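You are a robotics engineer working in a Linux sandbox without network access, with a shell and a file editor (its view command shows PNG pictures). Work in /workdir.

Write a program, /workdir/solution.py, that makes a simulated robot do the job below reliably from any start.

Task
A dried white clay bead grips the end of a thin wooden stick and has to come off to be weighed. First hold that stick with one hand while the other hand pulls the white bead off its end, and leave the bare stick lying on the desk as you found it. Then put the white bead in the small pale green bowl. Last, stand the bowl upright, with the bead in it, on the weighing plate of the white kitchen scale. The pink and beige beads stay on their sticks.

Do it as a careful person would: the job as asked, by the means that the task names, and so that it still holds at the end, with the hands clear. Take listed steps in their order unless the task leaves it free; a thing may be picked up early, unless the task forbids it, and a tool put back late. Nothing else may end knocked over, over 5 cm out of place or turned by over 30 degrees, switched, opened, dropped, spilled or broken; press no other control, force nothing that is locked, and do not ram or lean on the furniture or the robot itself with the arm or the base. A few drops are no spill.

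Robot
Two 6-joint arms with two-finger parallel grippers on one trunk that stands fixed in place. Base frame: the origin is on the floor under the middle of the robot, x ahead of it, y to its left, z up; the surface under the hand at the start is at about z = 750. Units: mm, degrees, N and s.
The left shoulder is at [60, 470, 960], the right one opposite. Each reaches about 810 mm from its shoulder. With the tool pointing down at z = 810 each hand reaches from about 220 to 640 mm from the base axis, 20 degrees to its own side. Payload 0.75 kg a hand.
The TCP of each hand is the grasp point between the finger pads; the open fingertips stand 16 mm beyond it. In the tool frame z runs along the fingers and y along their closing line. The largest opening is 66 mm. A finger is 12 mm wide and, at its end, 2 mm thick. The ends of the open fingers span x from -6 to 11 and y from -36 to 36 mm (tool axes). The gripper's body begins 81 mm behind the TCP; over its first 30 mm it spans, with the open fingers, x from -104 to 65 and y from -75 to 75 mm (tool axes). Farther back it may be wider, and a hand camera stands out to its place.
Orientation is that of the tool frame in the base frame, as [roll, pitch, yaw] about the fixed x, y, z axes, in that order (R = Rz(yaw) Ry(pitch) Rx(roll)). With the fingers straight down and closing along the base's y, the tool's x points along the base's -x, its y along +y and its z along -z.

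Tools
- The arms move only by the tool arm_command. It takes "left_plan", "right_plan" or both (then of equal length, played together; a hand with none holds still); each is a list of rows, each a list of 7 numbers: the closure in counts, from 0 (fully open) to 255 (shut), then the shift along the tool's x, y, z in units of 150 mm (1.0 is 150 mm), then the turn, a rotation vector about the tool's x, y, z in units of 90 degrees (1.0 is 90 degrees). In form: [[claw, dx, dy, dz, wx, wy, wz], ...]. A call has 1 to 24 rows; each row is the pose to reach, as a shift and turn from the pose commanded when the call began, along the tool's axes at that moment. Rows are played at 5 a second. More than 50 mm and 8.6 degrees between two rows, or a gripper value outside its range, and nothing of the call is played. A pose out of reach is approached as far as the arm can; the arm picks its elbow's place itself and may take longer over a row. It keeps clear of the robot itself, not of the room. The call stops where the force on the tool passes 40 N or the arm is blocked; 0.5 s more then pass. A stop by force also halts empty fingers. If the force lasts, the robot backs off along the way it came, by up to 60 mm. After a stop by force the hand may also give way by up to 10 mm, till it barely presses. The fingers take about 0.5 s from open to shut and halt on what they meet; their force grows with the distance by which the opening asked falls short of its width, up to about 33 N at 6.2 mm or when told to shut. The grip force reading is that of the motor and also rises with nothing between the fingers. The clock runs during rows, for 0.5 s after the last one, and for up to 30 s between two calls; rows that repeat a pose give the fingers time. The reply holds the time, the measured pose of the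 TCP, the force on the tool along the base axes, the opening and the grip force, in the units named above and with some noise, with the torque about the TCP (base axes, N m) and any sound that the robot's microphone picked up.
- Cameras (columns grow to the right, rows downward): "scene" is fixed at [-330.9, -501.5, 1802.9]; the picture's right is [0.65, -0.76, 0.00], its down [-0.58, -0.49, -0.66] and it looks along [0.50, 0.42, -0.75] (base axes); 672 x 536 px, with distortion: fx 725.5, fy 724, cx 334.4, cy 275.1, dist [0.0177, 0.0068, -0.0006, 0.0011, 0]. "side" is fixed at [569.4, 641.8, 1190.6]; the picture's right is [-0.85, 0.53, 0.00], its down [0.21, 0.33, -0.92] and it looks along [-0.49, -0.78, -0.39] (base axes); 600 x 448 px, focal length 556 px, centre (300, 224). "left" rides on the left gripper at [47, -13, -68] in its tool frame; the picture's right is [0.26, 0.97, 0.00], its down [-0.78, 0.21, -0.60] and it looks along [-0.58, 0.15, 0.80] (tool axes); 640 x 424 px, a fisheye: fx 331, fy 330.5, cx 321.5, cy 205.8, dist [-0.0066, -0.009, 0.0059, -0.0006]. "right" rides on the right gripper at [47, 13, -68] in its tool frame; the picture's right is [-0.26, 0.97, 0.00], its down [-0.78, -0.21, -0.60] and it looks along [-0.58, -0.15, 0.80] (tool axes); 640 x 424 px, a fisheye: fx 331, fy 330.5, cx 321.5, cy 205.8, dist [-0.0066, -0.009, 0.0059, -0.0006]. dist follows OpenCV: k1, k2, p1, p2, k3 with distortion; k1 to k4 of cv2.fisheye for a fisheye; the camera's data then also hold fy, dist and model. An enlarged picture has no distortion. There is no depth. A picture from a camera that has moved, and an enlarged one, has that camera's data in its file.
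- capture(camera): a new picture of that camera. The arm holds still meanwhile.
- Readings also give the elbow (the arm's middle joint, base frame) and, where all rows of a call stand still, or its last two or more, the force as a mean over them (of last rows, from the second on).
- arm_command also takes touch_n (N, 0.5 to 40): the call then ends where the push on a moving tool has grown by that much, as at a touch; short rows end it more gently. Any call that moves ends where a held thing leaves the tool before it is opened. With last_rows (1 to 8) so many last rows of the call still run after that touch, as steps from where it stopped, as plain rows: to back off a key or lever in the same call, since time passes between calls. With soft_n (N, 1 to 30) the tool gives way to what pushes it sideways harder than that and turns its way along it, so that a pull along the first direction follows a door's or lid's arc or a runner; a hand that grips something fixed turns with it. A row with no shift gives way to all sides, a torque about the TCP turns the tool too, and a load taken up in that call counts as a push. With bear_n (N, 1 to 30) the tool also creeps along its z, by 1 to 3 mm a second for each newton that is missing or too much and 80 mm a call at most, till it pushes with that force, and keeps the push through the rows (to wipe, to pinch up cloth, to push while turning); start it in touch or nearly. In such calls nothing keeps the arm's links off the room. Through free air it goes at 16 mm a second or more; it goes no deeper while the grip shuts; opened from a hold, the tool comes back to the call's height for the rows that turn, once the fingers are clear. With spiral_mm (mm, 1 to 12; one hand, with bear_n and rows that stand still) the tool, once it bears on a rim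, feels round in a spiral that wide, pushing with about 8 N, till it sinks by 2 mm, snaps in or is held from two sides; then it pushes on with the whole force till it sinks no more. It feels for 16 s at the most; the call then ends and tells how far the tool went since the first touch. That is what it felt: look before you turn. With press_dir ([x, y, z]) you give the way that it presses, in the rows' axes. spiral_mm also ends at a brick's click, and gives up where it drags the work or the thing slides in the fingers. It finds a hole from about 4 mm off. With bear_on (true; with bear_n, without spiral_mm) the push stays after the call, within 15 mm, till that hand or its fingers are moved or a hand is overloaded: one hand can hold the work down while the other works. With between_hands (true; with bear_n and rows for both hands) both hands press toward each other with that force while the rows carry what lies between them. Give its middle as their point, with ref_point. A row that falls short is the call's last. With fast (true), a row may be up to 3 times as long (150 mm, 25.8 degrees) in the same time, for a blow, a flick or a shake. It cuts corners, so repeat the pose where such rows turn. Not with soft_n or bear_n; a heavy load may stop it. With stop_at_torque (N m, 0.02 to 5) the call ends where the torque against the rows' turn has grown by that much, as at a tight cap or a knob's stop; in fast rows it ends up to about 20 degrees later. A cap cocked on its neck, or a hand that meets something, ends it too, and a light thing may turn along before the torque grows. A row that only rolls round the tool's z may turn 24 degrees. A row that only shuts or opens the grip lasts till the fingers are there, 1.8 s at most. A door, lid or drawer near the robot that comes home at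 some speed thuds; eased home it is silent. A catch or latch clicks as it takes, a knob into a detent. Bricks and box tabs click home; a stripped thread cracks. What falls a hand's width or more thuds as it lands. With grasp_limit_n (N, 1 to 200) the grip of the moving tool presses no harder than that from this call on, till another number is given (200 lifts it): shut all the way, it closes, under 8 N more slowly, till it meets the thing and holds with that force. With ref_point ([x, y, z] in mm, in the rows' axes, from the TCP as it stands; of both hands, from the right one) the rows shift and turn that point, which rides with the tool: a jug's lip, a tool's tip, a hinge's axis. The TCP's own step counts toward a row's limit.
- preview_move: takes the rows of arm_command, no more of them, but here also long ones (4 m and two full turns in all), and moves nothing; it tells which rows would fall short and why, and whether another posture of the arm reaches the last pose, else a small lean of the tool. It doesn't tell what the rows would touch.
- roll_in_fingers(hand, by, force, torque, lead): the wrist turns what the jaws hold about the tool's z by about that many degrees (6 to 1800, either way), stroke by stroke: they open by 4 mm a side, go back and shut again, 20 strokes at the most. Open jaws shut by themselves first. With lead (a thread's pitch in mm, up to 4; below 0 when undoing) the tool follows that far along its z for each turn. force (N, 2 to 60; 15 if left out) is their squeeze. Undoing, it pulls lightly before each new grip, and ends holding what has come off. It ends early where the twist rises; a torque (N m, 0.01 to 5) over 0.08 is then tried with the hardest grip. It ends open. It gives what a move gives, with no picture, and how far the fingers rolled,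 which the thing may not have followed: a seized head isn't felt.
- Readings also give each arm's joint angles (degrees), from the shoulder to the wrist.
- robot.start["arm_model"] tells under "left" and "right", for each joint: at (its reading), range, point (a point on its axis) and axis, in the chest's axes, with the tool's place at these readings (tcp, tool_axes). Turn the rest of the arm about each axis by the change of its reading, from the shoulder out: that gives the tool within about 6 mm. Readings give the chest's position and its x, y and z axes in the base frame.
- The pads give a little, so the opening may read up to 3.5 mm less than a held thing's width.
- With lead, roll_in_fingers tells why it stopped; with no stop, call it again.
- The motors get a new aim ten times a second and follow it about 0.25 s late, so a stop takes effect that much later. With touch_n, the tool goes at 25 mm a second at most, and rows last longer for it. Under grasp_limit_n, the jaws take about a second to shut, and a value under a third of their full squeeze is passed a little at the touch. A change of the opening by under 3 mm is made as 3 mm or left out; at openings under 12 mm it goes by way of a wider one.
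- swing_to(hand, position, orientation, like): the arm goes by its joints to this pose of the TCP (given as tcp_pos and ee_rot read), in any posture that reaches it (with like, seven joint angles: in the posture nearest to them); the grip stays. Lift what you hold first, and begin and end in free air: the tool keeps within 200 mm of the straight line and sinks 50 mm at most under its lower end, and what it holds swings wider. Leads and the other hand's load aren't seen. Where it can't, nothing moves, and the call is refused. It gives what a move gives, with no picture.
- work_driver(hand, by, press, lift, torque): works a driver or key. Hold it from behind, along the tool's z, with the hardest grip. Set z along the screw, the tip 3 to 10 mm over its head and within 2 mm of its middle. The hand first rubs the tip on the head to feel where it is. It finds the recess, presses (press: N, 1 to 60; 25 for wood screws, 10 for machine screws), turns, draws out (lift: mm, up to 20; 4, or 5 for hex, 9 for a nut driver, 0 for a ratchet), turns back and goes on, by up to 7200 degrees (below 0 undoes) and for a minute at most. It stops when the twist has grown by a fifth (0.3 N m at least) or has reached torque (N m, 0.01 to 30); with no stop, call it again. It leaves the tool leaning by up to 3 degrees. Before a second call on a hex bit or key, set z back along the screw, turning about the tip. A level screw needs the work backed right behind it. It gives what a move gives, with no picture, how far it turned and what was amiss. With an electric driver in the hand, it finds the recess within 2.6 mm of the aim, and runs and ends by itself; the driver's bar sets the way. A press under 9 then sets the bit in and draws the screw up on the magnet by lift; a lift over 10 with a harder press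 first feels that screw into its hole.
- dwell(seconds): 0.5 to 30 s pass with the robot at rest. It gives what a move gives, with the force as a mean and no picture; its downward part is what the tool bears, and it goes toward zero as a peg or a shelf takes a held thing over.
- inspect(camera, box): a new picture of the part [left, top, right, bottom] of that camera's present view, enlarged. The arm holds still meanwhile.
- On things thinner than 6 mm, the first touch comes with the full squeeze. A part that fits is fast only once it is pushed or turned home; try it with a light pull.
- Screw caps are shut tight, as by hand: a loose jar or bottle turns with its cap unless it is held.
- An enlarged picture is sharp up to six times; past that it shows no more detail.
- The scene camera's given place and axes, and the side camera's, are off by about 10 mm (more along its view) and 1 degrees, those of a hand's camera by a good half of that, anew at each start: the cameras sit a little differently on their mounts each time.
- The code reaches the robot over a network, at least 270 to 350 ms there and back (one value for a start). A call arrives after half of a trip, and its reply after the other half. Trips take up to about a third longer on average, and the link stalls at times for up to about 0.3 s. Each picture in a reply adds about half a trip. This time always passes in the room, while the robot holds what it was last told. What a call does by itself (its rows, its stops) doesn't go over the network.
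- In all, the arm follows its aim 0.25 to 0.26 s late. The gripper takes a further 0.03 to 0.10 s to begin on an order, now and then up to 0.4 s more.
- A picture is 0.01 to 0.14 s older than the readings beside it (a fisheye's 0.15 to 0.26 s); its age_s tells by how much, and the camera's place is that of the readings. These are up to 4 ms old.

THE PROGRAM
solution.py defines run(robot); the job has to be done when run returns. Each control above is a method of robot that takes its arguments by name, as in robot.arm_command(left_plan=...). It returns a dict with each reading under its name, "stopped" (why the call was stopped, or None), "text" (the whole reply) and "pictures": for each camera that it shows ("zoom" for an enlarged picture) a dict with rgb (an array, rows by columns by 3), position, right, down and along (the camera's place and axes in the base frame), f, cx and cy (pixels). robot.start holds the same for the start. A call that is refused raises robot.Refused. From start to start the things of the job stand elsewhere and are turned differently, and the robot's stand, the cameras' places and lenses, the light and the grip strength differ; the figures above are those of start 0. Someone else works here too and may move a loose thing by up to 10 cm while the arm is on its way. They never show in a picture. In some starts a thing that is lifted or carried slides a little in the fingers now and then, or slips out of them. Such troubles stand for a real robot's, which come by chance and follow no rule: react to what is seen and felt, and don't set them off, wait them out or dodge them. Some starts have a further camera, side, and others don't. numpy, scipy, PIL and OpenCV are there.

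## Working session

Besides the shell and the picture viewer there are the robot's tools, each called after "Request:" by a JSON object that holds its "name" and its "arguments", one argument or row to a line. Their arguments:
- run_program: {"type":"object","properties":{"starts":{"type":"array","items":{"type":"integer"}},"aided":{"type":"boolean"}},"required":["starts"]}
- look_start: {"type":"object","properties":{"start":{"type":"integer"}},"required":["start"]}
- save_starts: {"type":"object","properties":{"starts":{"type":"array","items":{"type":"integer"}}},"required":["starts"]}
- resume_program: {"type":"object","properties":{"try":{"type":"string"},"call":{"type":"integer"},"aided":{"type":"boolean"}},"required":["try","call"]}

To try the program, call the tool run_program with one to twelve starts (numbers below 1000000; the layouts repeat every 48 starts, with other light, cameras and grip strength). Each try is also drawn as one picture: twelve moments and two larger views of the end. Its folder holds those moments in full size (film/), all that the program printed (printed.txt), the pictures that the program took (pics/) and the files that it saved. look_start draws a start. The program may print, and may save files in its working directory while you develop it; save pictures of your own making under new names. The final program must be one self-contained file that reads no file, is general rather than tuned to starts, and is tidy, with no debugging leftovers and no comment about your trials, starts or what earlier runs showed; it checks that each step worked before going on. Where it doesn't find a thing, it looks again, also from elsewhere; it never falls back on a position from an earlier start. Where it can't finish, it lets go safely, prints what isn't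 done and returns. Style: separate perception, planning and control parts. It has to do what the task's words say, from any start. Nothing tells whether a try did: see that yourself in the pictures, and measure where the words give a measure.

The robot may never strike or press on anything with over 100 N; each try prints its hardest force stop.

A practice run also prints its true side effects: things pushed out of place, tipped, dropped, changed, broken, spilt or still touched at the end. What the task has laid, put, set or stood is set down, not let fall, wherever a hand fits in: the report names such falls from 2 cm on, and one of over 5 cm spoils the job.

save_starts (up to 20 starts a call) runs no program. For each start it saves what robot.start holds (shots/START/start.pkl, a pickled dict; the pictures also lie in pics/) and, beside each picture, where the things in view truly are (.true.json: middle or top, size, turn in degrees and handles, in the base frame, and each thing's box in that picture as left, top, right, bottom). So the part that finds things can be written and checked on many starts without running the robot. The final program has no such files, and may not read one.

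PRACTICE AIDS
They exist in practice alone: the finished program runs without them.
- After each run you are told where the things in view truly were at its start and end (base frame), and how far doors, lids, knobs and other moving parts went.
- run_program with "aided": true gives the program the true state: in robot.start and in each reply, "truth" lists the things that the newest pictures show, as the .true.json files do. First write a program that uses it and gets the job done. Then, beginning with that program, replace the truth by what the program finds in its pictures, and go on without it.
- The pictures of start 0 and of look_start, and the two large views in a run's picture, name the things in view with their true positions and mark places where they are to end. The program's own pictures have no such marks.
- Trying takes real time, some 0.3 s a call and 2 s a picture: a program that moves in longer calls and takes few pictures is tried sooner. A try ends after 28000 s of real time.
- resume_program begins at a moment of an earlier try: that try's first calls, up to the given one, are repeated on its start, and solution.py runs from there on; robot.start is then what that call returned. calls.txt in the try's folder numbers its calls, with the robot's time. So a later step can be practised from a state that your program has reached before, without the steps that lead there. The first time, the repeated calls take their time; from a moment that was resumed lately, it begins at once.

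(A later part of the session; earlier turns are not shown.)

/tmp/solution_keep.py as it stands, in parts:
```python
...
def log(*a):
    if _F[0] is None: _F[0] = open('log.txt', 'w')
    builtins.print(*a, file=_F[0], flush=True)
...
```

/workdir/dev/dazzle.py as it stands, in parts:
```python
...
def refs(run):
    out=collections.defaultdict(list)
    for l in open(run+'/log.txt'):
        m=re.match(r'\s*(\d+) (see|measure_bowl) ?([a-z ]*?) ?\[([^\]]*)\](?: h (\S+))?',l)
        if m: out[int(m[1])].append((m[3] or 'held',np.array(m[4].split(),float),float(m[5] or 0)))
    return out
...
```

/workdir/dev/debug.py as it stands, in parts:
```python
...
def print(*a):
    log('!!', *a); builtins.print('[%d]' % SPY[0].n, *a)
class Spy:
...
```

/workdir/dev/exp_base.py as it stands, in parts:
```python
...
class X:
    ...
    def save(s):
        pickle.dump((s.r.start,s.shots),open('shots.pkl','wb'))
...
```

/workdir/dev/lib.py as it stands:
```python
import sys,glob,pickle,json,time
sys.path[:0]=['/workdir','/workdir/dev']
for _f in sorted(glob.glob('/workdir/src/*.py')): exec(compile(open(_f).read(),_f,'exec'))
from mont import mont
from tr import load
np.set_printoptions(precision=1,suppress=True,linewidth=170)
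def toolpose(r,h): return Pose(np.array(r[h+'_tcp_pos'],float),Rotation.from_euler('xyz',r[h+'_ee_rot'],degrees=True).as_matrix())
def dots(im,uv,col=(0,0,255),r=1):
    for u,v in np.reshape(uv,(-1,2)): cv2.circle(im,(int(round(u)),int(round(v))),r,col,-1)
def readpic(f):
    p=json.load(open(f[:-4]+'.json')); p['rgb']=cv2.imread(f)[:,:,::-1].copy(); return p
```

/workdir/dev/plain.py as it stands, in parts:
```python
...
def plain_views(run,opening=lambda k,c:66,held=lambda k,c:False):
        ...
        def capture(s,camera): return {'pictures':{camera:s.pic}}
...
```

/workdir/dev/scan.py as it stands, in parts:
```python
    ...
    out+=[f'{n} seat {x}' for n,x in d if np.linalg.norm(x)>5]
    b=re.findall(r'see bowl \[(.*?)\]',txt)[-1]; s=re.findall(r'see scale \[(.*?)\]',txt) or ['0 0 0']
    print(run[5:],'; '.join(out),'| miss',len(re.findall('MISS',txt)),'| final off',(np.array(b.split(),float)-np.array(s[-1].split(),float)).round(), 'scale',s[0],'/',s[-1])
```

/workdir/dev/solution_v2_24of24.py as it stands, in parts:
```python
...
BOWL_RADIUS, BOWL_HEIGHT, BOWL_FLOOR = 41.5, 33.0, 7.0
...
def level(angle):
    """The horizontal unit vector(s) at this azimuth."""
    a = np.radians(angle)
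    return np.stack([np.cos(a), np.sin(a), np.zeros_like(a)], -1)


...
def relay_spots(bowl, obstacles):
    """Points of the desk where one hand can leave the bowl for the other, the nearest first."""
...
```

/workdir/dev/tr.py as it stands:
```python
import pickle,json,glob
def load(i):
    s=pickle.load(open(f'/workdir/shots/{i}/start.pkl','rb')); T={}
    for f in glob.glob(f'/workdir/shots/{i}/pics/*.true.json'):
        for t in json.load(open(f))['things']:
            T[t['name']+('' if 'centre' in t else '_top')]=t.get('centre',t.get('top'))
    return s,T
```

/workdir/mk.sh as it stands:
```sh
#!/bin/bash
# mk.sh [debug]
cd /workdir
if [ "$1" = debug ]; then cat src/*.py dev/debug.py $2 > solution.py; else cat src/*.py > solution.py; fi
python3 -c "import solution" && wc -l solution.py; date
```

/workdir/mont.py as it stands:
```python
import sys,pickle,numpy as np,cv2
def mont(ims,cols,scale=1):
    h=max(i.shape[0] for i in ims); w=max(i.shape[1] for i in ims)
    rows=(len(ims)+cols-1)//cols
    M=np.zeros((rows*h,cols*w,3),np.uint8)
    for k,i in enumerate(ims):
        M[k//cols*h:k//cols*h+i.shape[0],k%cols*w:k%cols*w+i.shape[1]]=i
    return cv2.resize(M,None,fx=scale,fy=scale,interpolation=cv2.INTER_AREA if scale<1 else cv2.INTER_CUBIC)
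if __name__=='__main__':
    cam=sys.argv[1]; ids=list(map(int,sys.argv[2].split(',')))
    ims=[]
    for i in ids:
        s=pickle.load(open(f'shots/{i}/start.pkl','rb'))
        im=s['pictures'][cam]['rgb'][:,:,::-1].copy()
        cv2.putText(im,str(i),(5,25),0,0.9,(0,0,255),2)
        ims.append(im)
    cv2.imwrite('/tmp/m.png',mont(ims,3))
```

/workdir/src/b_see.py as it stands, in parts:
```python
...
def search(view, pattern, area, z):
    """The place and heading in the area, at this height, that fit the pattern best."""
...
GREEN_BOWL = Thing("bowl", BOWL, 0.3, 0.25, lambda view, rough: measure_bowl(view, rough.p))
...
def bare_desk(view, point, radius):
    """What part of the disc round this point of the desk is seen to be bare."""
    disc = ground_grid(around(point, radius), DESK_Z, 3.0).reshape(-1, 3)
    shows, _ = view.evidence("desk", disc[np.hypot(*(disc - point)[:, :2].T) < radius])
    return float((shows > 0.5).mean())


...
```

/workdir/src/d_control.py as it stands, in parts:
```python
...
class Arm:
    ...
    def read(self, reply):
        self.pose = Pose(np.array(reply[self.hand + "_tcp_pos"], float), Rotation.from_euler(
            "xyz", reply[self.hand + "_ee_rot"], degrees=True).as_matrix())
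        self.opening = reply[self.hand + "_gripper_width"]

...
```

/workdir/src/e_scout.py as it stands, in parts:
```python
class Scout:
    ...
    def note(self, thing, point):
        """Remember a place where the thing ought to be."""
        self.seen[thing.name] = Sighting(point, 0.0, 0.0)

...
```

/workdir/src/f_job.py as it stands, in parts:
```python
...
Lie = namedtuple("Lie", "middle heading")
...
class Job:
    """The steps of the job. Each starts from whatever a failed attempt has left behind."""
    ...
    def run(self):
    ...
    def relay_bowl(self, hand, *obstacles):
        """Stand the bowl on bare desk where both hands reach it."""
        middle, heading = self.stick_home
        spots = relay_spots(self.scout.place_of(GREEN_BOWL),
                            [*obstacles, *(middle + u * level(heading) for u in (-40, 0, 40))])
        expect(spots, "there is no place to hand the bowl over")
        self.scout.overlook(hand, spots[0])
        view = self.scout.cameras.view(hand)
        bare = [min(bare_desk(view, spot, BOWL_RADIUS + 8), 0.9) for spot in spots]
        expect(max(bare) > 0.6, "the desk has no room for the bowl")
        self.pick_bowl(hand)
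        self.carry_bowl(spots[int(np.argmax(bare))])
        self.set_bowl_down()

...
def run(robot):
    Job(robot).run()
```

Request:
{"name": "run_program", "arguments": {
  "starts": [700593]
}}

```text
start 700593: the program ran to its end; ended at 253 s after 151 calls; force stops 0; side effects: none; picture: runs/037_start700593/film.png
truly, at the start (base frame, mm): white bead stick middle [333.0, 86.0, 756.0], turned -90.0 degrees; white clay bead middle [296.0, 71.0, 760.0], turned -90.0 degrees; bead bowl top [327.0, -229.0, 757.0], turned 24.0 degrees; bead bowl middle [327.0, -229.0, 767.0], turned 24.0 degrees; kitchen scale pan top [328.0, 300.0, 768.0], turned -90.0 degrees; kitchen scale tare button middle [247.0, 261.0, 769.0], slid to -0.0 (shut 0.0, open 2.0); kitchen scale middle [310.0, 300.0, 759.0], turned -90.0 degrees; pointed clay offcut middle [485.0, 71.0, 755.0]; clay trimming middle [455.0, 6.0, 754.0], turned -90.0 degrees; green modelling tool middle [483.0, -28.0, 756.0], turned 37.0 degrees; blue clay ball middle [465.0, 335.0, 769.0]; creased clay boot middle [553.0, 22.0, 758.0]; smooth clay boot middle [613.0, 111.0, 783.0]; clay trimming middle [551.0, -9.0, 753.0], turned -90.0 degrees; grey craft mat middle [565.0, 1.0, 751.0], turned -90.0 degrees; big clay offcut middle [552.0, -27.0, 755.0]
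truly, at the end (base frame, mm): white bead stick middle [333.0, 87.0, 752.0], turned -68.0 degrees; white clay bead middle [340.0, 286.0, 785.0], turned 33.0 degrees; bead bowl top [333.0, 299.0, 775.0], turned 65.0 degrees; bead bowl middle [333.0, 299.0, 785.0], turned 65.0 degrees; kitchen scale pan top [328.0, 300.0, 768.0], turned -90.0 degrees; kitchen scale middle [310.0, 300.0, 759.0], turned -90.0 degrees; kitchen scale tare button middle [247.0, 261.0, 769.0], slid to -0.0 (shut 0.0, open 2.0); blue clay ball middle [465.0, 335.0, 769.0]; large display base middle [500.0, -410.0, 802.0], turned -90.0 degrees; turntable plate middle [500.0, -410.0, 791.0], turned to -0.0 degrees (shut 0.0, open 360.0); white work tile middle [495.0, 360.0, 753.0], turned -88.0 degrees; modelling turntable middle [500.0, -410.0, 766.0], turned -90.0 degrees; tablet next key middle [557.0, -268.0, 852.0], slid to -0.0 (shut 0.0, open 1.0); tablet back key middle [545.0, -256.0, 827.0], slid to -0.0 (shut 0.0, open 1.0); tablet power key middle [527.0, -237.0, 787.0], slid to -0.0 (shut 0.0, open 1.0); clear clay roller middle [495.0, 463.0, 762.0], turned -89.0 degrees
truly, parts that move: kitchen scale tare button slides from 0 (shut) to 2 (open) mm: -0 at the start, -0 to -0 on the way, -0 at the end; lamp head turns from 0 (shut) to 30 (open) degrees: 15 at the start, 15 to 15 on the way, 15 at the end; tablet next key slides from 0 (shut) to 1 (open) mm: -0 at the start, -0 to -0 on the way, -0 at the end; turntable plate turns from 0 (shut) to 360 (open) degrees: -0 at the start, -0 to -0 on the way, -0 at the end; tablet back key slides from 0 (shut) to 1 (open) mm: -0 at the start, -0 to -0 on the way, -0 at the end; tablet power key slides from 0 (shut) to 1 (open)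 mm: -0 at the start, -0 to -0 on the way, -0 at the end; tablet holder turns from 0 (shut) to -45 (open) degrees: 0.1 at the start, 0.1 to 0.1 on the way, 0.1 at the end
While trying to stand the bowl on the scale: stopped in row 7 (left hand): the held thing left the tool; the commanded pose is now the measured one.
```

View /workdir/runs/037_start700593/film.png

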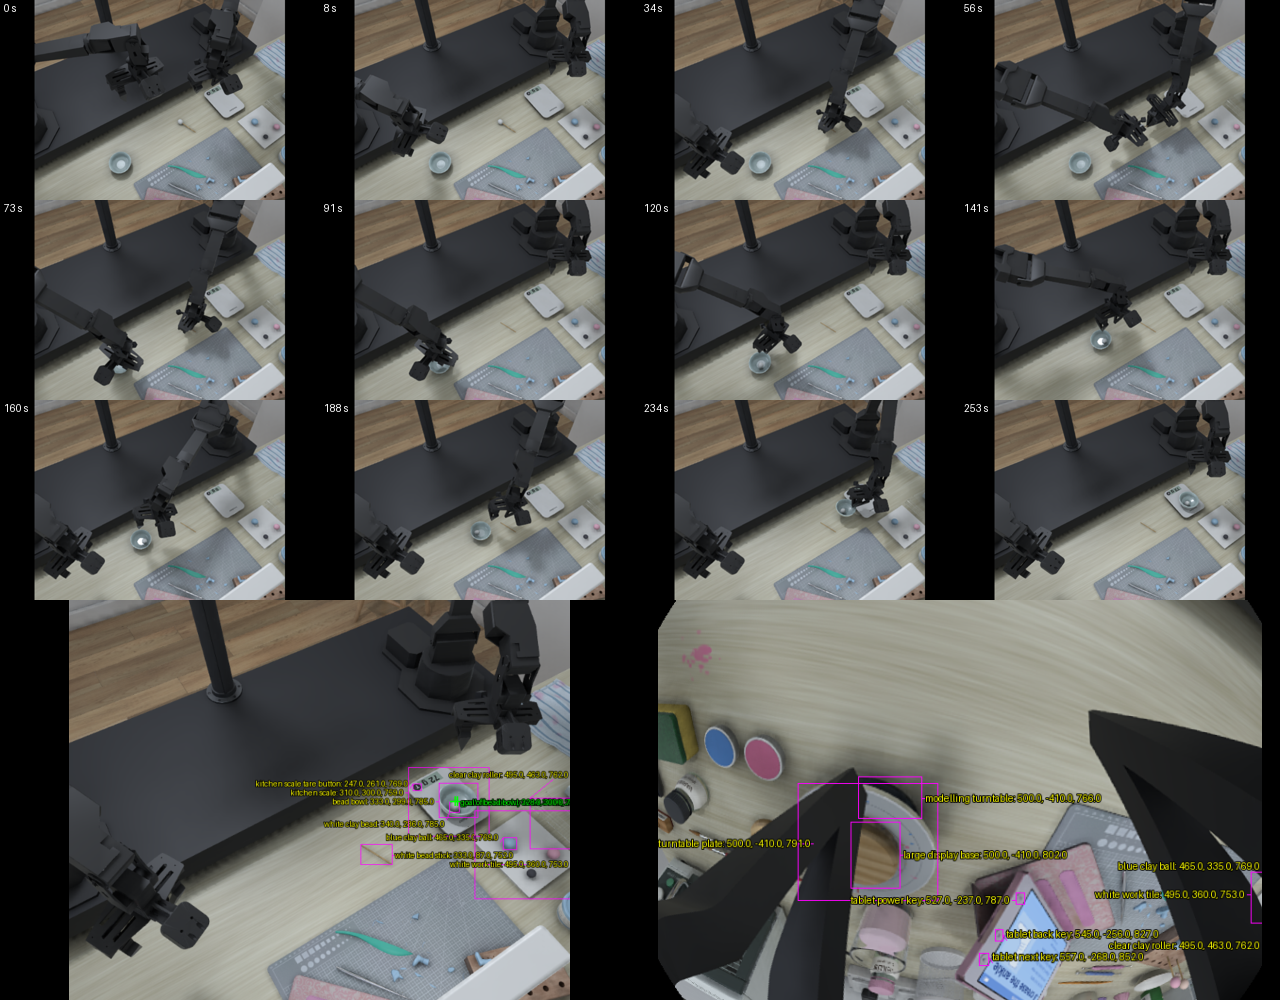

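```bash
cd /workdir && cat dev/plain.py && ls runs/036_start700593 && ls runs/036_start700593/pics | grep png | tr '\n' ' ' && cat runs/036_start700593/printed.txt
```

```text
"""views of a run that has no log: the tool's pose is taken from the camera's"""
exec(open('/workdir/dev/lib.py').read())
cv2.setNumThreads(1)
def plain_views(run,opening=lambda k,c:66,held=lambda k,c:False):
    files=sorted(glob.glob(run+'/pics/*.png'))
    pics={f.split('_')[-1][:-4]:readpic(f) for f in files if f.split('/')[-1].startswith('000')}
    def tool(pic,h):
        s=1 if h=='left' else -1
        A=Rotation.from_matrix(np.array([[0.26*s,0.97,0],[-0.78,0.21*s,-0.6],[-0.58,0.15*s,0.8]]).T).as_matrix()
        c=Camera(pic); R=c.axes@A.T
        return Pose(c.position-R@[47,-13*s,-68],R)
    start={'pictures':pics}
    for h in SHOULDERS:
        p=tool(pics[h],h); start[h+'_tcp_pos']=p.p; start[h+'_ee_rot']=Rotation.from_matrix(p.R).as_euler('xyz',degrees=True); start[h+'_gripper_width']=66
    class R:
        def capture(s,camera): return {'pictures':{camera:s.pic}}
    r=R(); r.start=start; arms={h:Arm(h,start) for h in SHOULDERS}; cams=Cameras(r,arms)
    for f in files:
        k=int(f.split('/')[-1][:3]); c=f.split('_')[-1][:-4]
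        if k==0: continue
        r.pic=readpic(f)
        if c in arms:
            a=arms[c]; a.pose=tool(r.pic,c); a.opening=opening(k,c); a.claw=255 if held(k,c) else 0
        yield k,c,cams.view(c),r.pic,arms
calls.txt
film
film.png
pics
printed.txt
solution.py
000_left.png 000_right.png 000_scene.png 000_side.png 001_scene.png 005_right.png 006_scene.png 010_left.png 014_left.png 016_left.png 031_right.png 033_right.png 036_right.png 038_right.png 060_left.png 063_right.png 066_right.png 070_right.png 078_right.png 080_right.png 082_right.png 085_right.png 087_right.png 091_right.png 096_right.png 098_right.png 108_right.png 109_scene.png 112_left.png 113_scene.png 115_left.png 117_left.png 120_left.png 122_left.png 128_left.png 137_left.png 141_left.png 144_left.png 146_left.png 147_scene.png 155_left.png 157_left.png 159_left.png 161_left.png 163_left.png 164_scene.png 167_right.png 170_left.png 173_left.png 175_left.png 178_left.png 183_left.png 185_left.png 195_right.png 196_right.png 199_right.png 202_right.png 208_right.png 211_right.png 213_right.png 215_right.png 217_right.png 219_right.png 221_right.png 223_right.png 226_right.png 228_right.png 230_right.png 232_right.png 234_right.png 236_right.png 238_right.png 240_right.png 243_right.png 245_right.png 247_right.png 249_right.png 251_right.png 253_right.png 255_right.png 257_right.png 260_right.png 262_right.png 264_right.png While trying to stand the bowl on the scale: the bead is not in the bowl.
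While trying to put the bead in the bowl: the bowl went out of sight.
While trying to put the bead in the bowl: the bowl went out of sight.
While trying to put the bead in the bowl: the bowl went out of sight.
While trying to put the bead in the bowl: the bowl went out of sight.
While trying to put the bead in the bowl: the bowl went out of sight.
While trying to put the bead in the bowl: the bowl went out of sight.
While trying to put the bead in the bowl: the bowl went out of sight.
While trying to put the bead in the bowl: the bowl went out of sight.
While trying to put the bead in the bowl: the bowl went out of sight.
Not done: put the bead in the bowl.
Not done: stand the bowl on the scale.
```

```bash
cd /workdir && cat > /tmp/spot.py <<'E'
exec(open('/workdir/dev/plain.py').read())
import PIL.Image as I
tiles=[]
for k,c,v,pic,arms in plain_views('runs/036_start700593'):
    if k in (170,173,175,178,183,195,208,211):
        tiles.append(cv2.putText(pic['rgb'].copy(),'%d %s'%(k,c),(5,20),0,0.7,(255,0,0),2))
    if k>211: break
rows=[np.hstack(tiles[i:i+2]) for i in range(0,8,2)]
I.fromarray(np.vstack(rows)).resize((960,1272)).save('/tmp/spot.png')
E
python3 /tmp/spot.py
```

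```text
(no output)
```

View /tmp/spot.png

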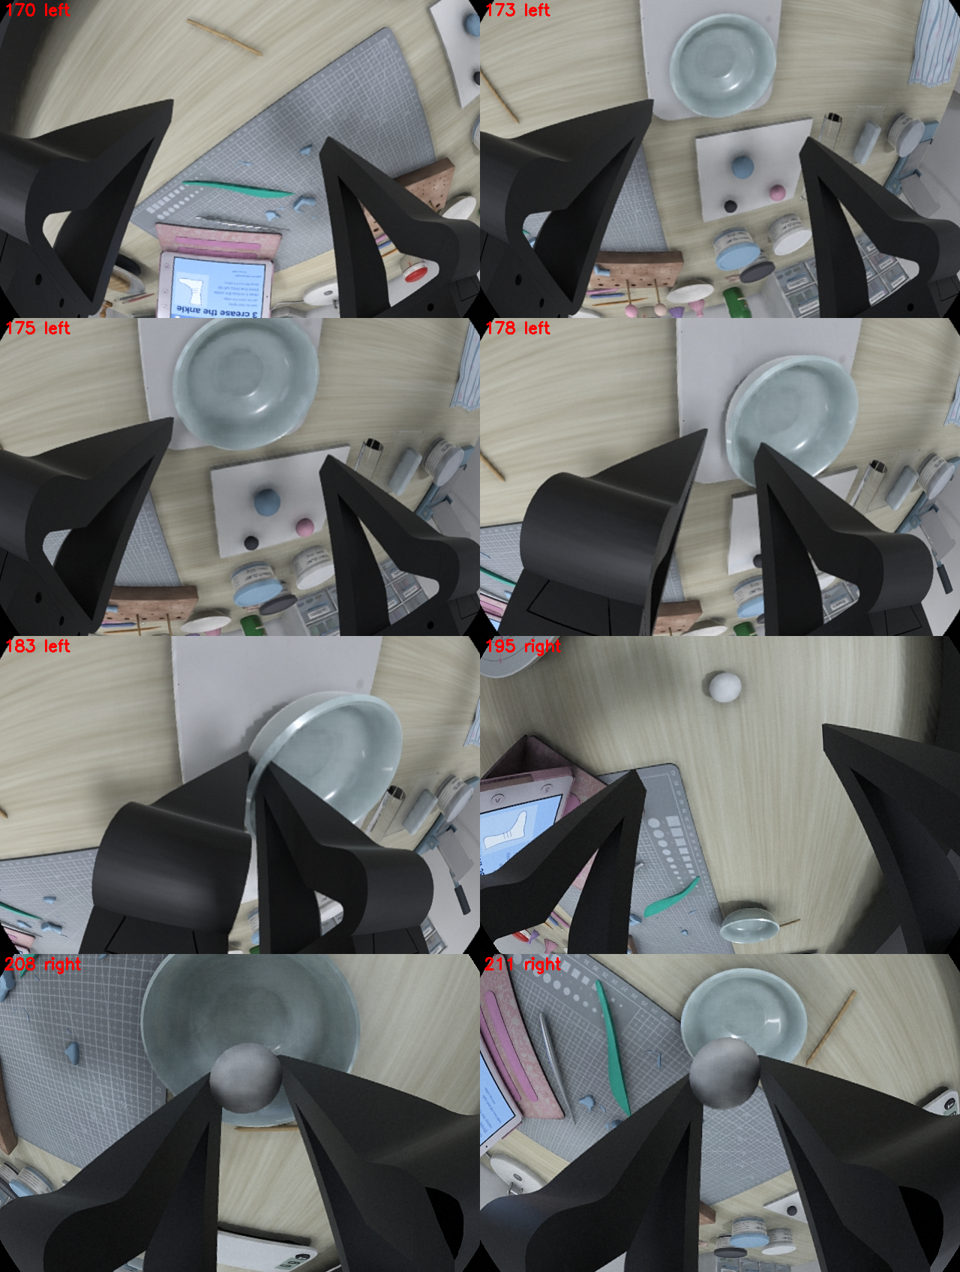

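```bash
cd /workdir && cat dev/lib.py && cat > /tmp/spot2.py <<'E'
exec(open('/workdir/dev/plain.py').read())
for k,c,v,pic,arms in plain_views('runs/036_start700593'):
    if k==170:
        middle=np.array([333,86,750.]); heading=22.
        spots=relay_spots(np.array([333,299,800.]),[np.array([330,-300,760.]),*(middle+u*level(heading) for u in (-40,0,40))])
        print(len(spots),spots[0])
        for m in (8,14,20,26):
            bare=[min(bare_desk(v,s,BOWL_RADIUS+m),0.9) for s in spots]
            print(m,spots[int(np.argmax(bare))],max(bare))
        for cap in (0.95,0.98):
            bare=[min(bare_desk(v,s,BOWL_RADIUS+14),cap) for s in spots]
            print('cap',cap,spots[int(np.argmax(bare))],max(bare))
        break
E
python3 /tmp/spot2.py; grep -l "relay_bowl" runs/*/log.txt | wc -l; ls runs/*/log.txt | wc -l
```

```text
import sys,glob,pickle,json,time
sys.path[:0]=['/workdir','/workdir/dev']
for _f in sorted(glob.glob('/workdir/src/*.py')): exec(compile(open(_f).read(),_f,'exec'))
from mont import mont
from tr import load
np.set_printoptions(precision=1,suppress=True,linewidth=170)
def toolpose(r,h): return Pose(np.array(r[h+'_tcp_pos'],float),Rotation.from_euler('xyz',r[h+'_ee_rot'],degrees=True).as_matrix())
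def dots(im,uv,col=(0,0,255),r=1):
    for u,v in np.reshape(uv,(-1,2)): cv2.circle(im,(int(round(u)),int(round(v))),r,col,-1)
def readpic(f):
    p=json.load(open(f[:-4]+'.json')); p['rgb']=cv2.imread(f)[:,:,::-1].copy(); return p
184 [405.  40. 750.]
8 [375.  30. 750.] 0.9
14 [285.   0. 750.] 0.9
20 [285.   0. 750.] 0.9
26 [275. -10. 750.] 0.9
cap 0.95 [285.   0. 750.] 0.95
cap 0.98 [275.   0. 750.] 0.98
52
72
```

```bash
cd /workdir && cat > /tmp/spot3.py <<'E'
import re
from multiprocessing import Pool
exec(open('/workdir/dev/plain.py').read())
def one(run):
    L=open(run+'/log.txt').read().split('\n')
    i=next((i for i,l in enumerate(L) if l.startswith('>> relay_bowl')),None)
    if i is None: return
    try:
        bowl=[l for l in L[:i] if 'see bowl' in l][-1]; bowl=np.array(re.search(r'\[([^\]]*)\]',bowl).group(1).split(),float)
        st=[l for l in L[:i] if 'see bare stick' in l][-1]; mid=np.array(re.search(r'\[([^\]]*)\]',st).group(1).split(),float); h=float(re.search(r' h (\S+)',st).group(1))
        n=int(next(l for l in L[i:] if ' mv ' in l).split()[0])
        spots=relay_spots(bowl,[mid+u*level(h) for u in (-40,0,40)])
        for k,c,v,pic,arms in plain_views(run):
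            if k>n and c in arms:
                out=[]
                for m in (8,16):
                    bare=[min(bare_desk(v,s,BOWL_RADIUS+m),0.9) for s in spots]
                    out.append('%s %.2f'%(spots[int(np.argmax(bare))][:2],max(bare)))
                return run[5:],k,c,out
    except Exception as e: return run,repr(e)
runs=[r[:-8] for r in sorted(glob.glob('runs/03[0-5]*/log.txt'))]
with Pool(4) as p:
    for r in p.imap(one,runs):
        if r: print(r)
E
timeout 550 python3 /tmp/spot3.py
```

```text
('030_start248', 66, 'right', ['[ 275. -110.] 0.00', '[ 275. -110.] 0.00'])
('030_start52837', 65, 'right', ['[ 275. -110.] 0.00', '[ 275. -110.] 0.00'])
('031_start296', 94, 'left', ['[365.   0.] 0.90', '[355.  30.] 0.90'])
('032_start12', 62, 'right', ['[345. -80.] 0.01', '[345. -80.] 0.04'])
('032_start240', 60, 'right', ['[ 275. -110.] 0.00', '[ 275. -110.] 0.00'])
('032_start296', 72, 'right', ['[ 255. -110.] 0.81', '[ 255. -110.] 0.74'])
('033_start201', 89, 'right', ['[325. -10.] 0.83', '[335. -10.] 0.71'])
('033_start203', 143, 'left', ['[395. -20.] 0.90', '[395. -30.] 0.85'])
('033_start210', 73, 'left', ['[285.  30.] 0.90', '[285.  30.] 0.90'])
('033_start217', 63, 'right', ['[ 265. -110.] 0.00', '[ 265. -110.] 0.00'])
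```

```bash
cd /workdir && grep -n -B6 -A8 "relay_bowl" runs/032_start12/log.txt | cut -c1-150 | head -40; ls runs/032_start12/pics | grep png | tr '\n' ' '; sed -n 55,75p runs/032_start12/calls.txt | cut -c1-100
```

```text
61-   57 mv t=104 r [ 235.1 -283.3  945.7] e [-0.8  0.6  1.3] F [0.6, -0.3, -10.0] w 65.9 q [ 47 -94 117   0  66   0]
62-   58 see bowl [ 285.1 -252.1  778.3] h 0.0 fit 0.68 out 1.00 [-0.9  5.1] 
63->> weigh_bowl
64-   58 grip right (66.0,) w 65.9 g 0.1
65-   59 mv t=106 r [ 241.  -295.9  944.6] e [ 0.8 -0.3  1.3] F [9.4, 9.2, 2.3] w 65.9 q [ 44 -95 119   0  66   0]
66-   60 see bowl [ 283.6 -253.6  777.3] h 0.0 fit 0.67 out 1.00 [-0.3  5.2] 
67:>> relay_bowl right
68-   60 grip right (66.0,) w 65.9 g 0.1
69-   61 mv t=108 r [ 241.2 -166.1  911.9] e [-1.7 -2.4 -3.1] F [-7.1, -12.4, -3.9] w 65.9 q [ 59 -73 100   0  63   1]
70->> pick_bowl right
71-   63 mv t=112 r [ 293.6 -273.2  884.2] e [ 2.2  3.7 -0.3] F [12.8, 8.0, -0.9] w 65.9 q [ 32 -81 118  17  49  11]
72-   64 see bowl [ 272.1 -244.6  775. ] h 0.0 fit 0.65 out 0.79 [1.  3.7] 
73-   65 mv t=115 r [ 300.2 -259.5  878.1] e [-1.3 -1.7 -2.1] F [-12.0, -8.3, -0.8] w 65.9 q [ 32 -70 107  16  63 -26]
74-   66 see bowl [ 275.1 -247.   778.8] h 0.0 fit 0.69 out 0.99 [0.5 4.6] 
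75-   67 mv t=117 r [ 299.7 -241.   831.3] e [0.7 0.2 0.7] F [4.4, 1.1, 5.8] w 65.9 q [ 35 -63 107  17  55 -25]
000_left.png 000_right.png 000_scene.png 000_side.png 001_scene.png 005_right.png 006_scene.png 010_left.png 014_left.png 016_left.png 029_right.png 031_right.png 034_right.png 036_right.png 056_left.png 060_right.png 062_right.png 066_right.png 074_right.png 076_right.png 078_right.png 081_right.png 083_right.png 085_right.png 090_right.png 095_right.png 097_right.png 107_right.png 108_scene.png 111_left.png 112_scene.png 114_left.png 116_left.png 119_left.png 121_left.png 127_left.png 136_left.png 139_left.png 142_left.png 144_left.png 145_scene.png 155_left.png 55 97.7 s arm_command
56 99.3 s arm_command
57 103.6 s arm_command
58 104.0 s capture
59 105.5 s arm_command
60 105.8 s capture
61 108.2 s arm_command
62 108.6 s capture
63 111.7 s arm_command
64 112.1 s capture
65 114.9 s arm_command
66 115.2 s capture
67 117.0 s arm_command
68 117.3 s capture
69 119.2 s arm_command
70 120.9 s arm_command
71 122.2 s arm_command
72 122.6 s capture
73 125.2 s arm_command
74 127.9 s arm_command
75 129.4 s arm_command
```

```bash
cd /workdir && python3 - <<'E'
s=open('/tmp/spot3.py').read()
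s=s.replace("""        for k,c,v,pic,arms in plain_views(run):
            if k>n and c in arms:""","""        caps=[int(l.split()[0]) for l in open(run+'/calls.txt') if 'capture' in l]
        end=next(j for j in range(i,len(L)) if L[j].startswith('>> pick_bowl'))
        n=int([l for l in L[i:end] if ' mv ' in l][-1].split()[0])
        for call,(k,c,v,pic,arms) in zip(caps,plain_views(run)):
            if call>n and c in arms:""")
s=s.replace("runs/03[0-5]*","runs/0[23]*")
open('/tmp/spot3.py','w').write(s)
E
timeout 570 python3 /tmp/spot3.py
```

```text
('020_start12', 82, 'right', ['[ 275. -110.] 0.90', '[ 275. -110.] 0.90'])
('020_start16', 74, 'right', ['[ 275. -110.] 0.90', '[ 275. -110.] 0.90'])
('020_start32', 498, 'right', ['[255. -80.] 0.90', '[265. -80.] 0.90'])
('020_start40', 76, 'right', ['[ 275. -110.] 0.90', '[ 275. -110.] 0.90'])
('020_start41', 76, 'right', ['[ 275. -110.] 0.90', '[ 275. -110.] 0.90'])
('020_start42', 77, 'right', ['[295.  50.] 0.90', '[295.  50.] 0.90'])
('020_start43', 79, 'right', ['[325. -90.] 0.90', '[325. -90.] 0.90'])
('020_start44', 80, 'right', ['[ 255. -110.] 0.90', '[ 255. -110.] 0.90'])
('020_start45', 82, 'right', ['[ 275. -110.] 0.90', '[ 275. -110.] 0.90'])
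('020_start46', 84, 'right', ['[ 275. -110.] 0.90', '[ 275. -110.] 0.90'])
('020_start47', 77, 'right', ['[ 255. -110.] 0.90', '[ 255. -110.] 0.90'])
('028_start248', 86, 'right', ['[ 275. -110.] 0.90', '[ 275. -110.] 0.90'])
('028_start52837', 184, 'right', ['[ 275. -110.] 0.90', '[ 275. -110.] 0.90'])
('030_start248', 82, 'right', ['[ 275. -110.] 0.90', '[ 275. -110.] 0.90'])
('030_start52837', 83, 'right', ['[ 275. -110.] 0.90', '[ 275. -110.] 0.90'])
('031_start296', 113, 'right', ['[ 295. -100.] 0.90', '[325. -90.] 0.90'])
('032_start12', 78, 'right', ['[ 275. -110.] 0.90', '[ 275. -110.] 0.90'])
('032_start240', 72, 'right', ['[ 275. -110.] 0.90', '[ 275. -110.] 0.90'])
('032_start296', 90, 'right', ['[ 295. -100.] 0.90', '[325. -90.] 0.90'])
('033_start201', 104, 'right', ['[335. -80.] 0.90', '[365. -60.] 0.90'])
('033_start203', 170, 'left', ['[295. 100.] 0.90', '[295. 100.] 0.90'])
('033_start210', 92, 'right', ['[ 275. -110.] 0.90', '[ 275. -110.] 0.90'])
('033_start217', 75, 'right', ['[ 265. -110.] 0.90', '[ 265. -110.] 0.90'])
```

```bash
cd /workdir && sed -i 's/bare_desk(view, spot, BOWL_RADIUS + 8)/bare_desk(view, spot, BOWL_RADIUS + 16)/' src/f_job.py && python3 - <<'E'
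import glob
caps=[l.split() for l in open('runs/036_start700593/calls.txt') if 'capture' in l]
files=[f.split('/')[-1] for f in sorted(glob.glob('runs/036_start700593/pics/*.png')) if '/000' not in f]
for c,f in zip(caps,files):
    if 183<=int(f[:3])<=213: print(c,f)
E
cat > dev/resume593.py <<'E'

def run(robot):
    robot=Spy(robot)
    start=dict(robot.start); pics={}
    for c in ('scene','side','left','right'):
        r=robot.capture(camera=c); pics[c]=r['pictures'][c]; start.update({k:v for k,v in r.items() if k!='pictures'})
    start['pictures']=pics; robot.start=start
    job=Job(robot)
    job.done={job.pull_bead,job.return_stick}; job.stick_taken=True
    job.stick_home=Lie(np.array([333,86,750.]),22.)
    if job.arms['right'].opening<30: job.arms['right'].claw=255
    job.scout.note(GREEN_BOWL,np.array([375,30,783.]))
    job.run()
E
./mk.sh debug dev/resume593.py
```

```text
['153', '247.8', 's', 'capture'] 183_left.png
['155', '253.3', 's', 'capture'] 185_left.png
['164', '271.1', 's', 'capture'] 195_right.png
['165', '271.8', 's', 'capture'] 196_right.png
['168', '276.2', 's', 'capture'] 199_right.png
['170', '278.3', 's', 'capture'] 202_right.png
['176', '288.8', 's', 'capture'] 208_right.png
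['178', '292.9', 's', 'capture'] 211_right.png
['180', '295.3', 's', 'capture'] 213_right.png
1545 solution.py
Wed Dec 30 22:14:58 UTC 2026
```

Request:
{"name": "resume_program", "arguments": {
  "try": "036_start700593",
  "call": 174
}}

```text
start 700593: the program ran to its end; ended at 382 s after 62 calls; force stops 0; side effects: none; picture: runs/038_start700593/film.png
truly, at the start (base frame, mm): white bead stick middle [333.0, 86.0, 756.0], turned -90.0 degrees; white clay bead middle [296.0, 71.0, 760.0], turned -90.0 degrees; bead bowl top [327.0, -229.0, 757.0], turned 24.0 degrees; bead bowl middle [327.0, -229.0, 767.0], turned 24.0 degrees; kitchen scale pan top [328.0, 300.0, 768.0], turned -90.0 degrees; kitchen scale tare button middle [247.0, 261.0, 769.0], slid to -0.0 (shut 0.0, open 2.0); kitchen scale middle [310.0, 300.0, 759.0], turned -90.0 degrees; pointed clay offcut middle [485.0, 71.0, 755.0]; clay trimming middle [455.0, 6.0, 754.0], turned -90.0 degrees; green modelling tool middle [483.0, -28.0, 756.0], turned 37.0 degrees; blue clay ball middle [465.0, 335.0, 769.0]; creased clay boot middle [553.0, 22.0, 758.0]; smooth clay boot middle [613.0, 111.0, 783.0]; clay trimming middle [551.0, -9.0, 753.0], turned -90.0 degrees; grey craft mat middle [565.0, 1.0, 751.0], turned -90.0 degrees; big clay offcut middle [552.0, -27.0, 755.0]
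truly, at the end (base frame, mm): white bead stick middle [332.0, 85.0, 752.0], turned -68.0 degrees; white clay bead middle [334.0, 310.0, 785.0], turned -30.0 degrees; bead bowl top [332.0, 302.0, 775.0], turned 32.0 degrees; bead bowl middle [332.0, 302.0, 785.0], turned 32.0 degrees; kitchen scale pan top [328.0, 300.0, 768.0], turned -90.0 degrees; kitchen scale middle [310.0, 300.0, 759.0], turned -90.0 degrees; kitchen scale tare button middle [247.0, 261.0, 769.0], slid to -0.0 (shut 0.0, open 2.0); blue clay ball middle [465.0, 335.0, 769.0]; large display base middle [500.0, -410.0, 802.0], turned -90.0 degrees; turntable plate middle [500.0, -410.0, 791.0], turned to -0.0 degrees (shut 0.0, open 360.0); white work tile middle [495.0, 360.0, 753.0], turned -88.0 degrees; modelling turntable middle [500.0, -410.0, 766.0], turned -90.0 degrees; tablet next key middle [557.0, -268.0, 852.0], slid to -0.0 (shut 0.0, open 1.0); tablet back key middle [545.0, -256.0, 827.0], slid to -0.0 (shut 0.0, open 1.0); pink clay ball middle [530.0, 395.0, 768.0]; clear clay roller middle [495.0, 463.0, 762.0], turned -89.0 degrees
truly, parts that move: kitchen scale tare button slides from 0 (shut) to 2 (open) mm: -0 at the start, -0 to -0 on the way, -0 at the end; lamp head turns from 0 (shut) to 30 (open) degrees: 15 at the start, 15 to 15 on the way, 15 at the end; tablet next key slides from 0 (shut) to 1 (open) mm: -0 at the start, -0 to -0 on the way, -0 at the end; turntable plate turns from 0 (shut) to 360 (open) degrees: -0 at the start, -0 to -0 on the way, -0 at the end; tablet holder turns from 0 (shut) to -45 (open) degrees: 0.1 at the start, 0.1 to 0.1 on the way, 0.1 at the end; tablet power key slides from 0 (shut) to 1 (open) mm: -0 at the start, -0 to -0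 on the way, -0 at the end; tablet back key slides from 0 (shut) to 1 (open) mm: -0 at the start, -0 to -0 on the way, -0 at the end
```

```bash
cd /workdir && grep -v " mv " runs/038_start700593/log.txt | cut -c1-130 | head -40
```

```text
>> put_bead
    6 see bowl [370.9  35.2 783.7] h 0.0 fit 0.39 out 0.27 [-0.5 -0.8] 
    8 see bowl [370.6  35.5 783. ] h 0.0 fit 0.38 out 0.34 [-0.9 -0.8] 
   12 measure_bowl [373.   31.2 783.8] d [ 2.4 -4.3  0.8] out 0.33 [ 1.5 -3.9]
   13 grip right (30,) w 30.4 g 0.1
   16 grip right (66.0,) w 66.1 g 0.0
   18 see bowl [365.7  46.1 786.9] h 0.0 fit 0.57 out 0.88 [ 1.  -2.3] 
>> weigh_bowl
   20 grip left (66.0,) w 66.1 g 0.1
   22 see bowl [385.   33.2 779.8] h 0.0 fit 0.58 out 0.68 [-0.4 -0.9] 
   23 grip left (66.0,) w 66.1 g 0.0
   25 see scale [332.6 307.4 764.7] h 3.3 fit 0.75 out 0.97 [0. 0.] 
   26 see scale [327.5 294.9 758.6] h -0.6 fit 0.90 out 0.90 [0. 0.] 
   26 grip left (66.0,) w 66.1 g 0.1
   28 see scale [331.7 302.5 764. ] h 3.1 fit 0.72 out 0.60 [0. 0.] 
>> pick_bowl left
   30 see bowl [378.7  29.  777.3] h 0.0 fit 0.55 out 0.76 [ 0.9 -1.9] 
   32 see bowl [377.2  26.9 777. ] h 0.0 fit 0.54 out 0.68 [-0.1 -3.6] 
   33 grip left (22,) w 21.7 g 0.0
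   37 see bowl [378.9  27.  776. ] h 0.0 fit 0.52 out 0.68 [ 0.7 -1.3] 
   41 grip left (0, 14.0) w 6.1 g 13.5
   44 measure_bowl [379.5  26.9 786.6] d [ 1.3 -0.9 -4.6] out 0.59 [-3.6 -7.9]
>> carry_bowl [331.7 302.5 768. ]
   47 measure_bowl [352.9 184.3 797.3] d [-0.2  0.3 -0.4] out 0.56 [-1.4 -7.8]
   49 measure_bowl [351.8 184.1 812. ] d [-0.3 -0.4 -0.1] out 0.54 [-0.7 -8.1]
   51 measure_bowl [331.3 300.3 814.4] d [ 0.2  0.7 -1.2] out 0.57 [ 1.3 -7.7]
  vacated 0.000
>> set_bowl_down
   57 grip left (18,) w 18.6 g 0.1
   59 grip left (66.0,) w 65.7 g 0.1
   61 see bowl [337.4 309.5 798.3] h 0.0 fit 0.72 out 1.00 [ 0.7 -0.2] 
   61 see scale [333.8 307.8 764.3] h 3.4 fit 0.53 out 0.84 [0. 0.] 
```

```bash
cd /workdir && ./mk.sh && cp solution.py dev/solution_v4.py && awk 'length>100{print FILENAME": "FNR}' solution.py; grep -n -i "debug\|truth\|open(\|pickle\|start [0-9]" solution.py; python3 -c "print([ (800001+53*k, (800001+53*k)%48) for k in range(24)])"
```

```text
1468 solution.py
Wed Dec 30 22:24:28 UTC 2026
[(800001, 33), (800054, 38), (800107, 43), (800160, 0), (800213, 5), (800266, 10), (800319, 15), (800372, 20), (800425, 25), (800478, 30), (800531, 35), (800584, 40), (800637, 45), (800690, 2), (800743, 7), (800796, 12), (800849, 17), (800902, 22), (800955, 27), (801008, 32), (801061, 37), (801114, 42), (801167, 47), (801220, 4)]
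```

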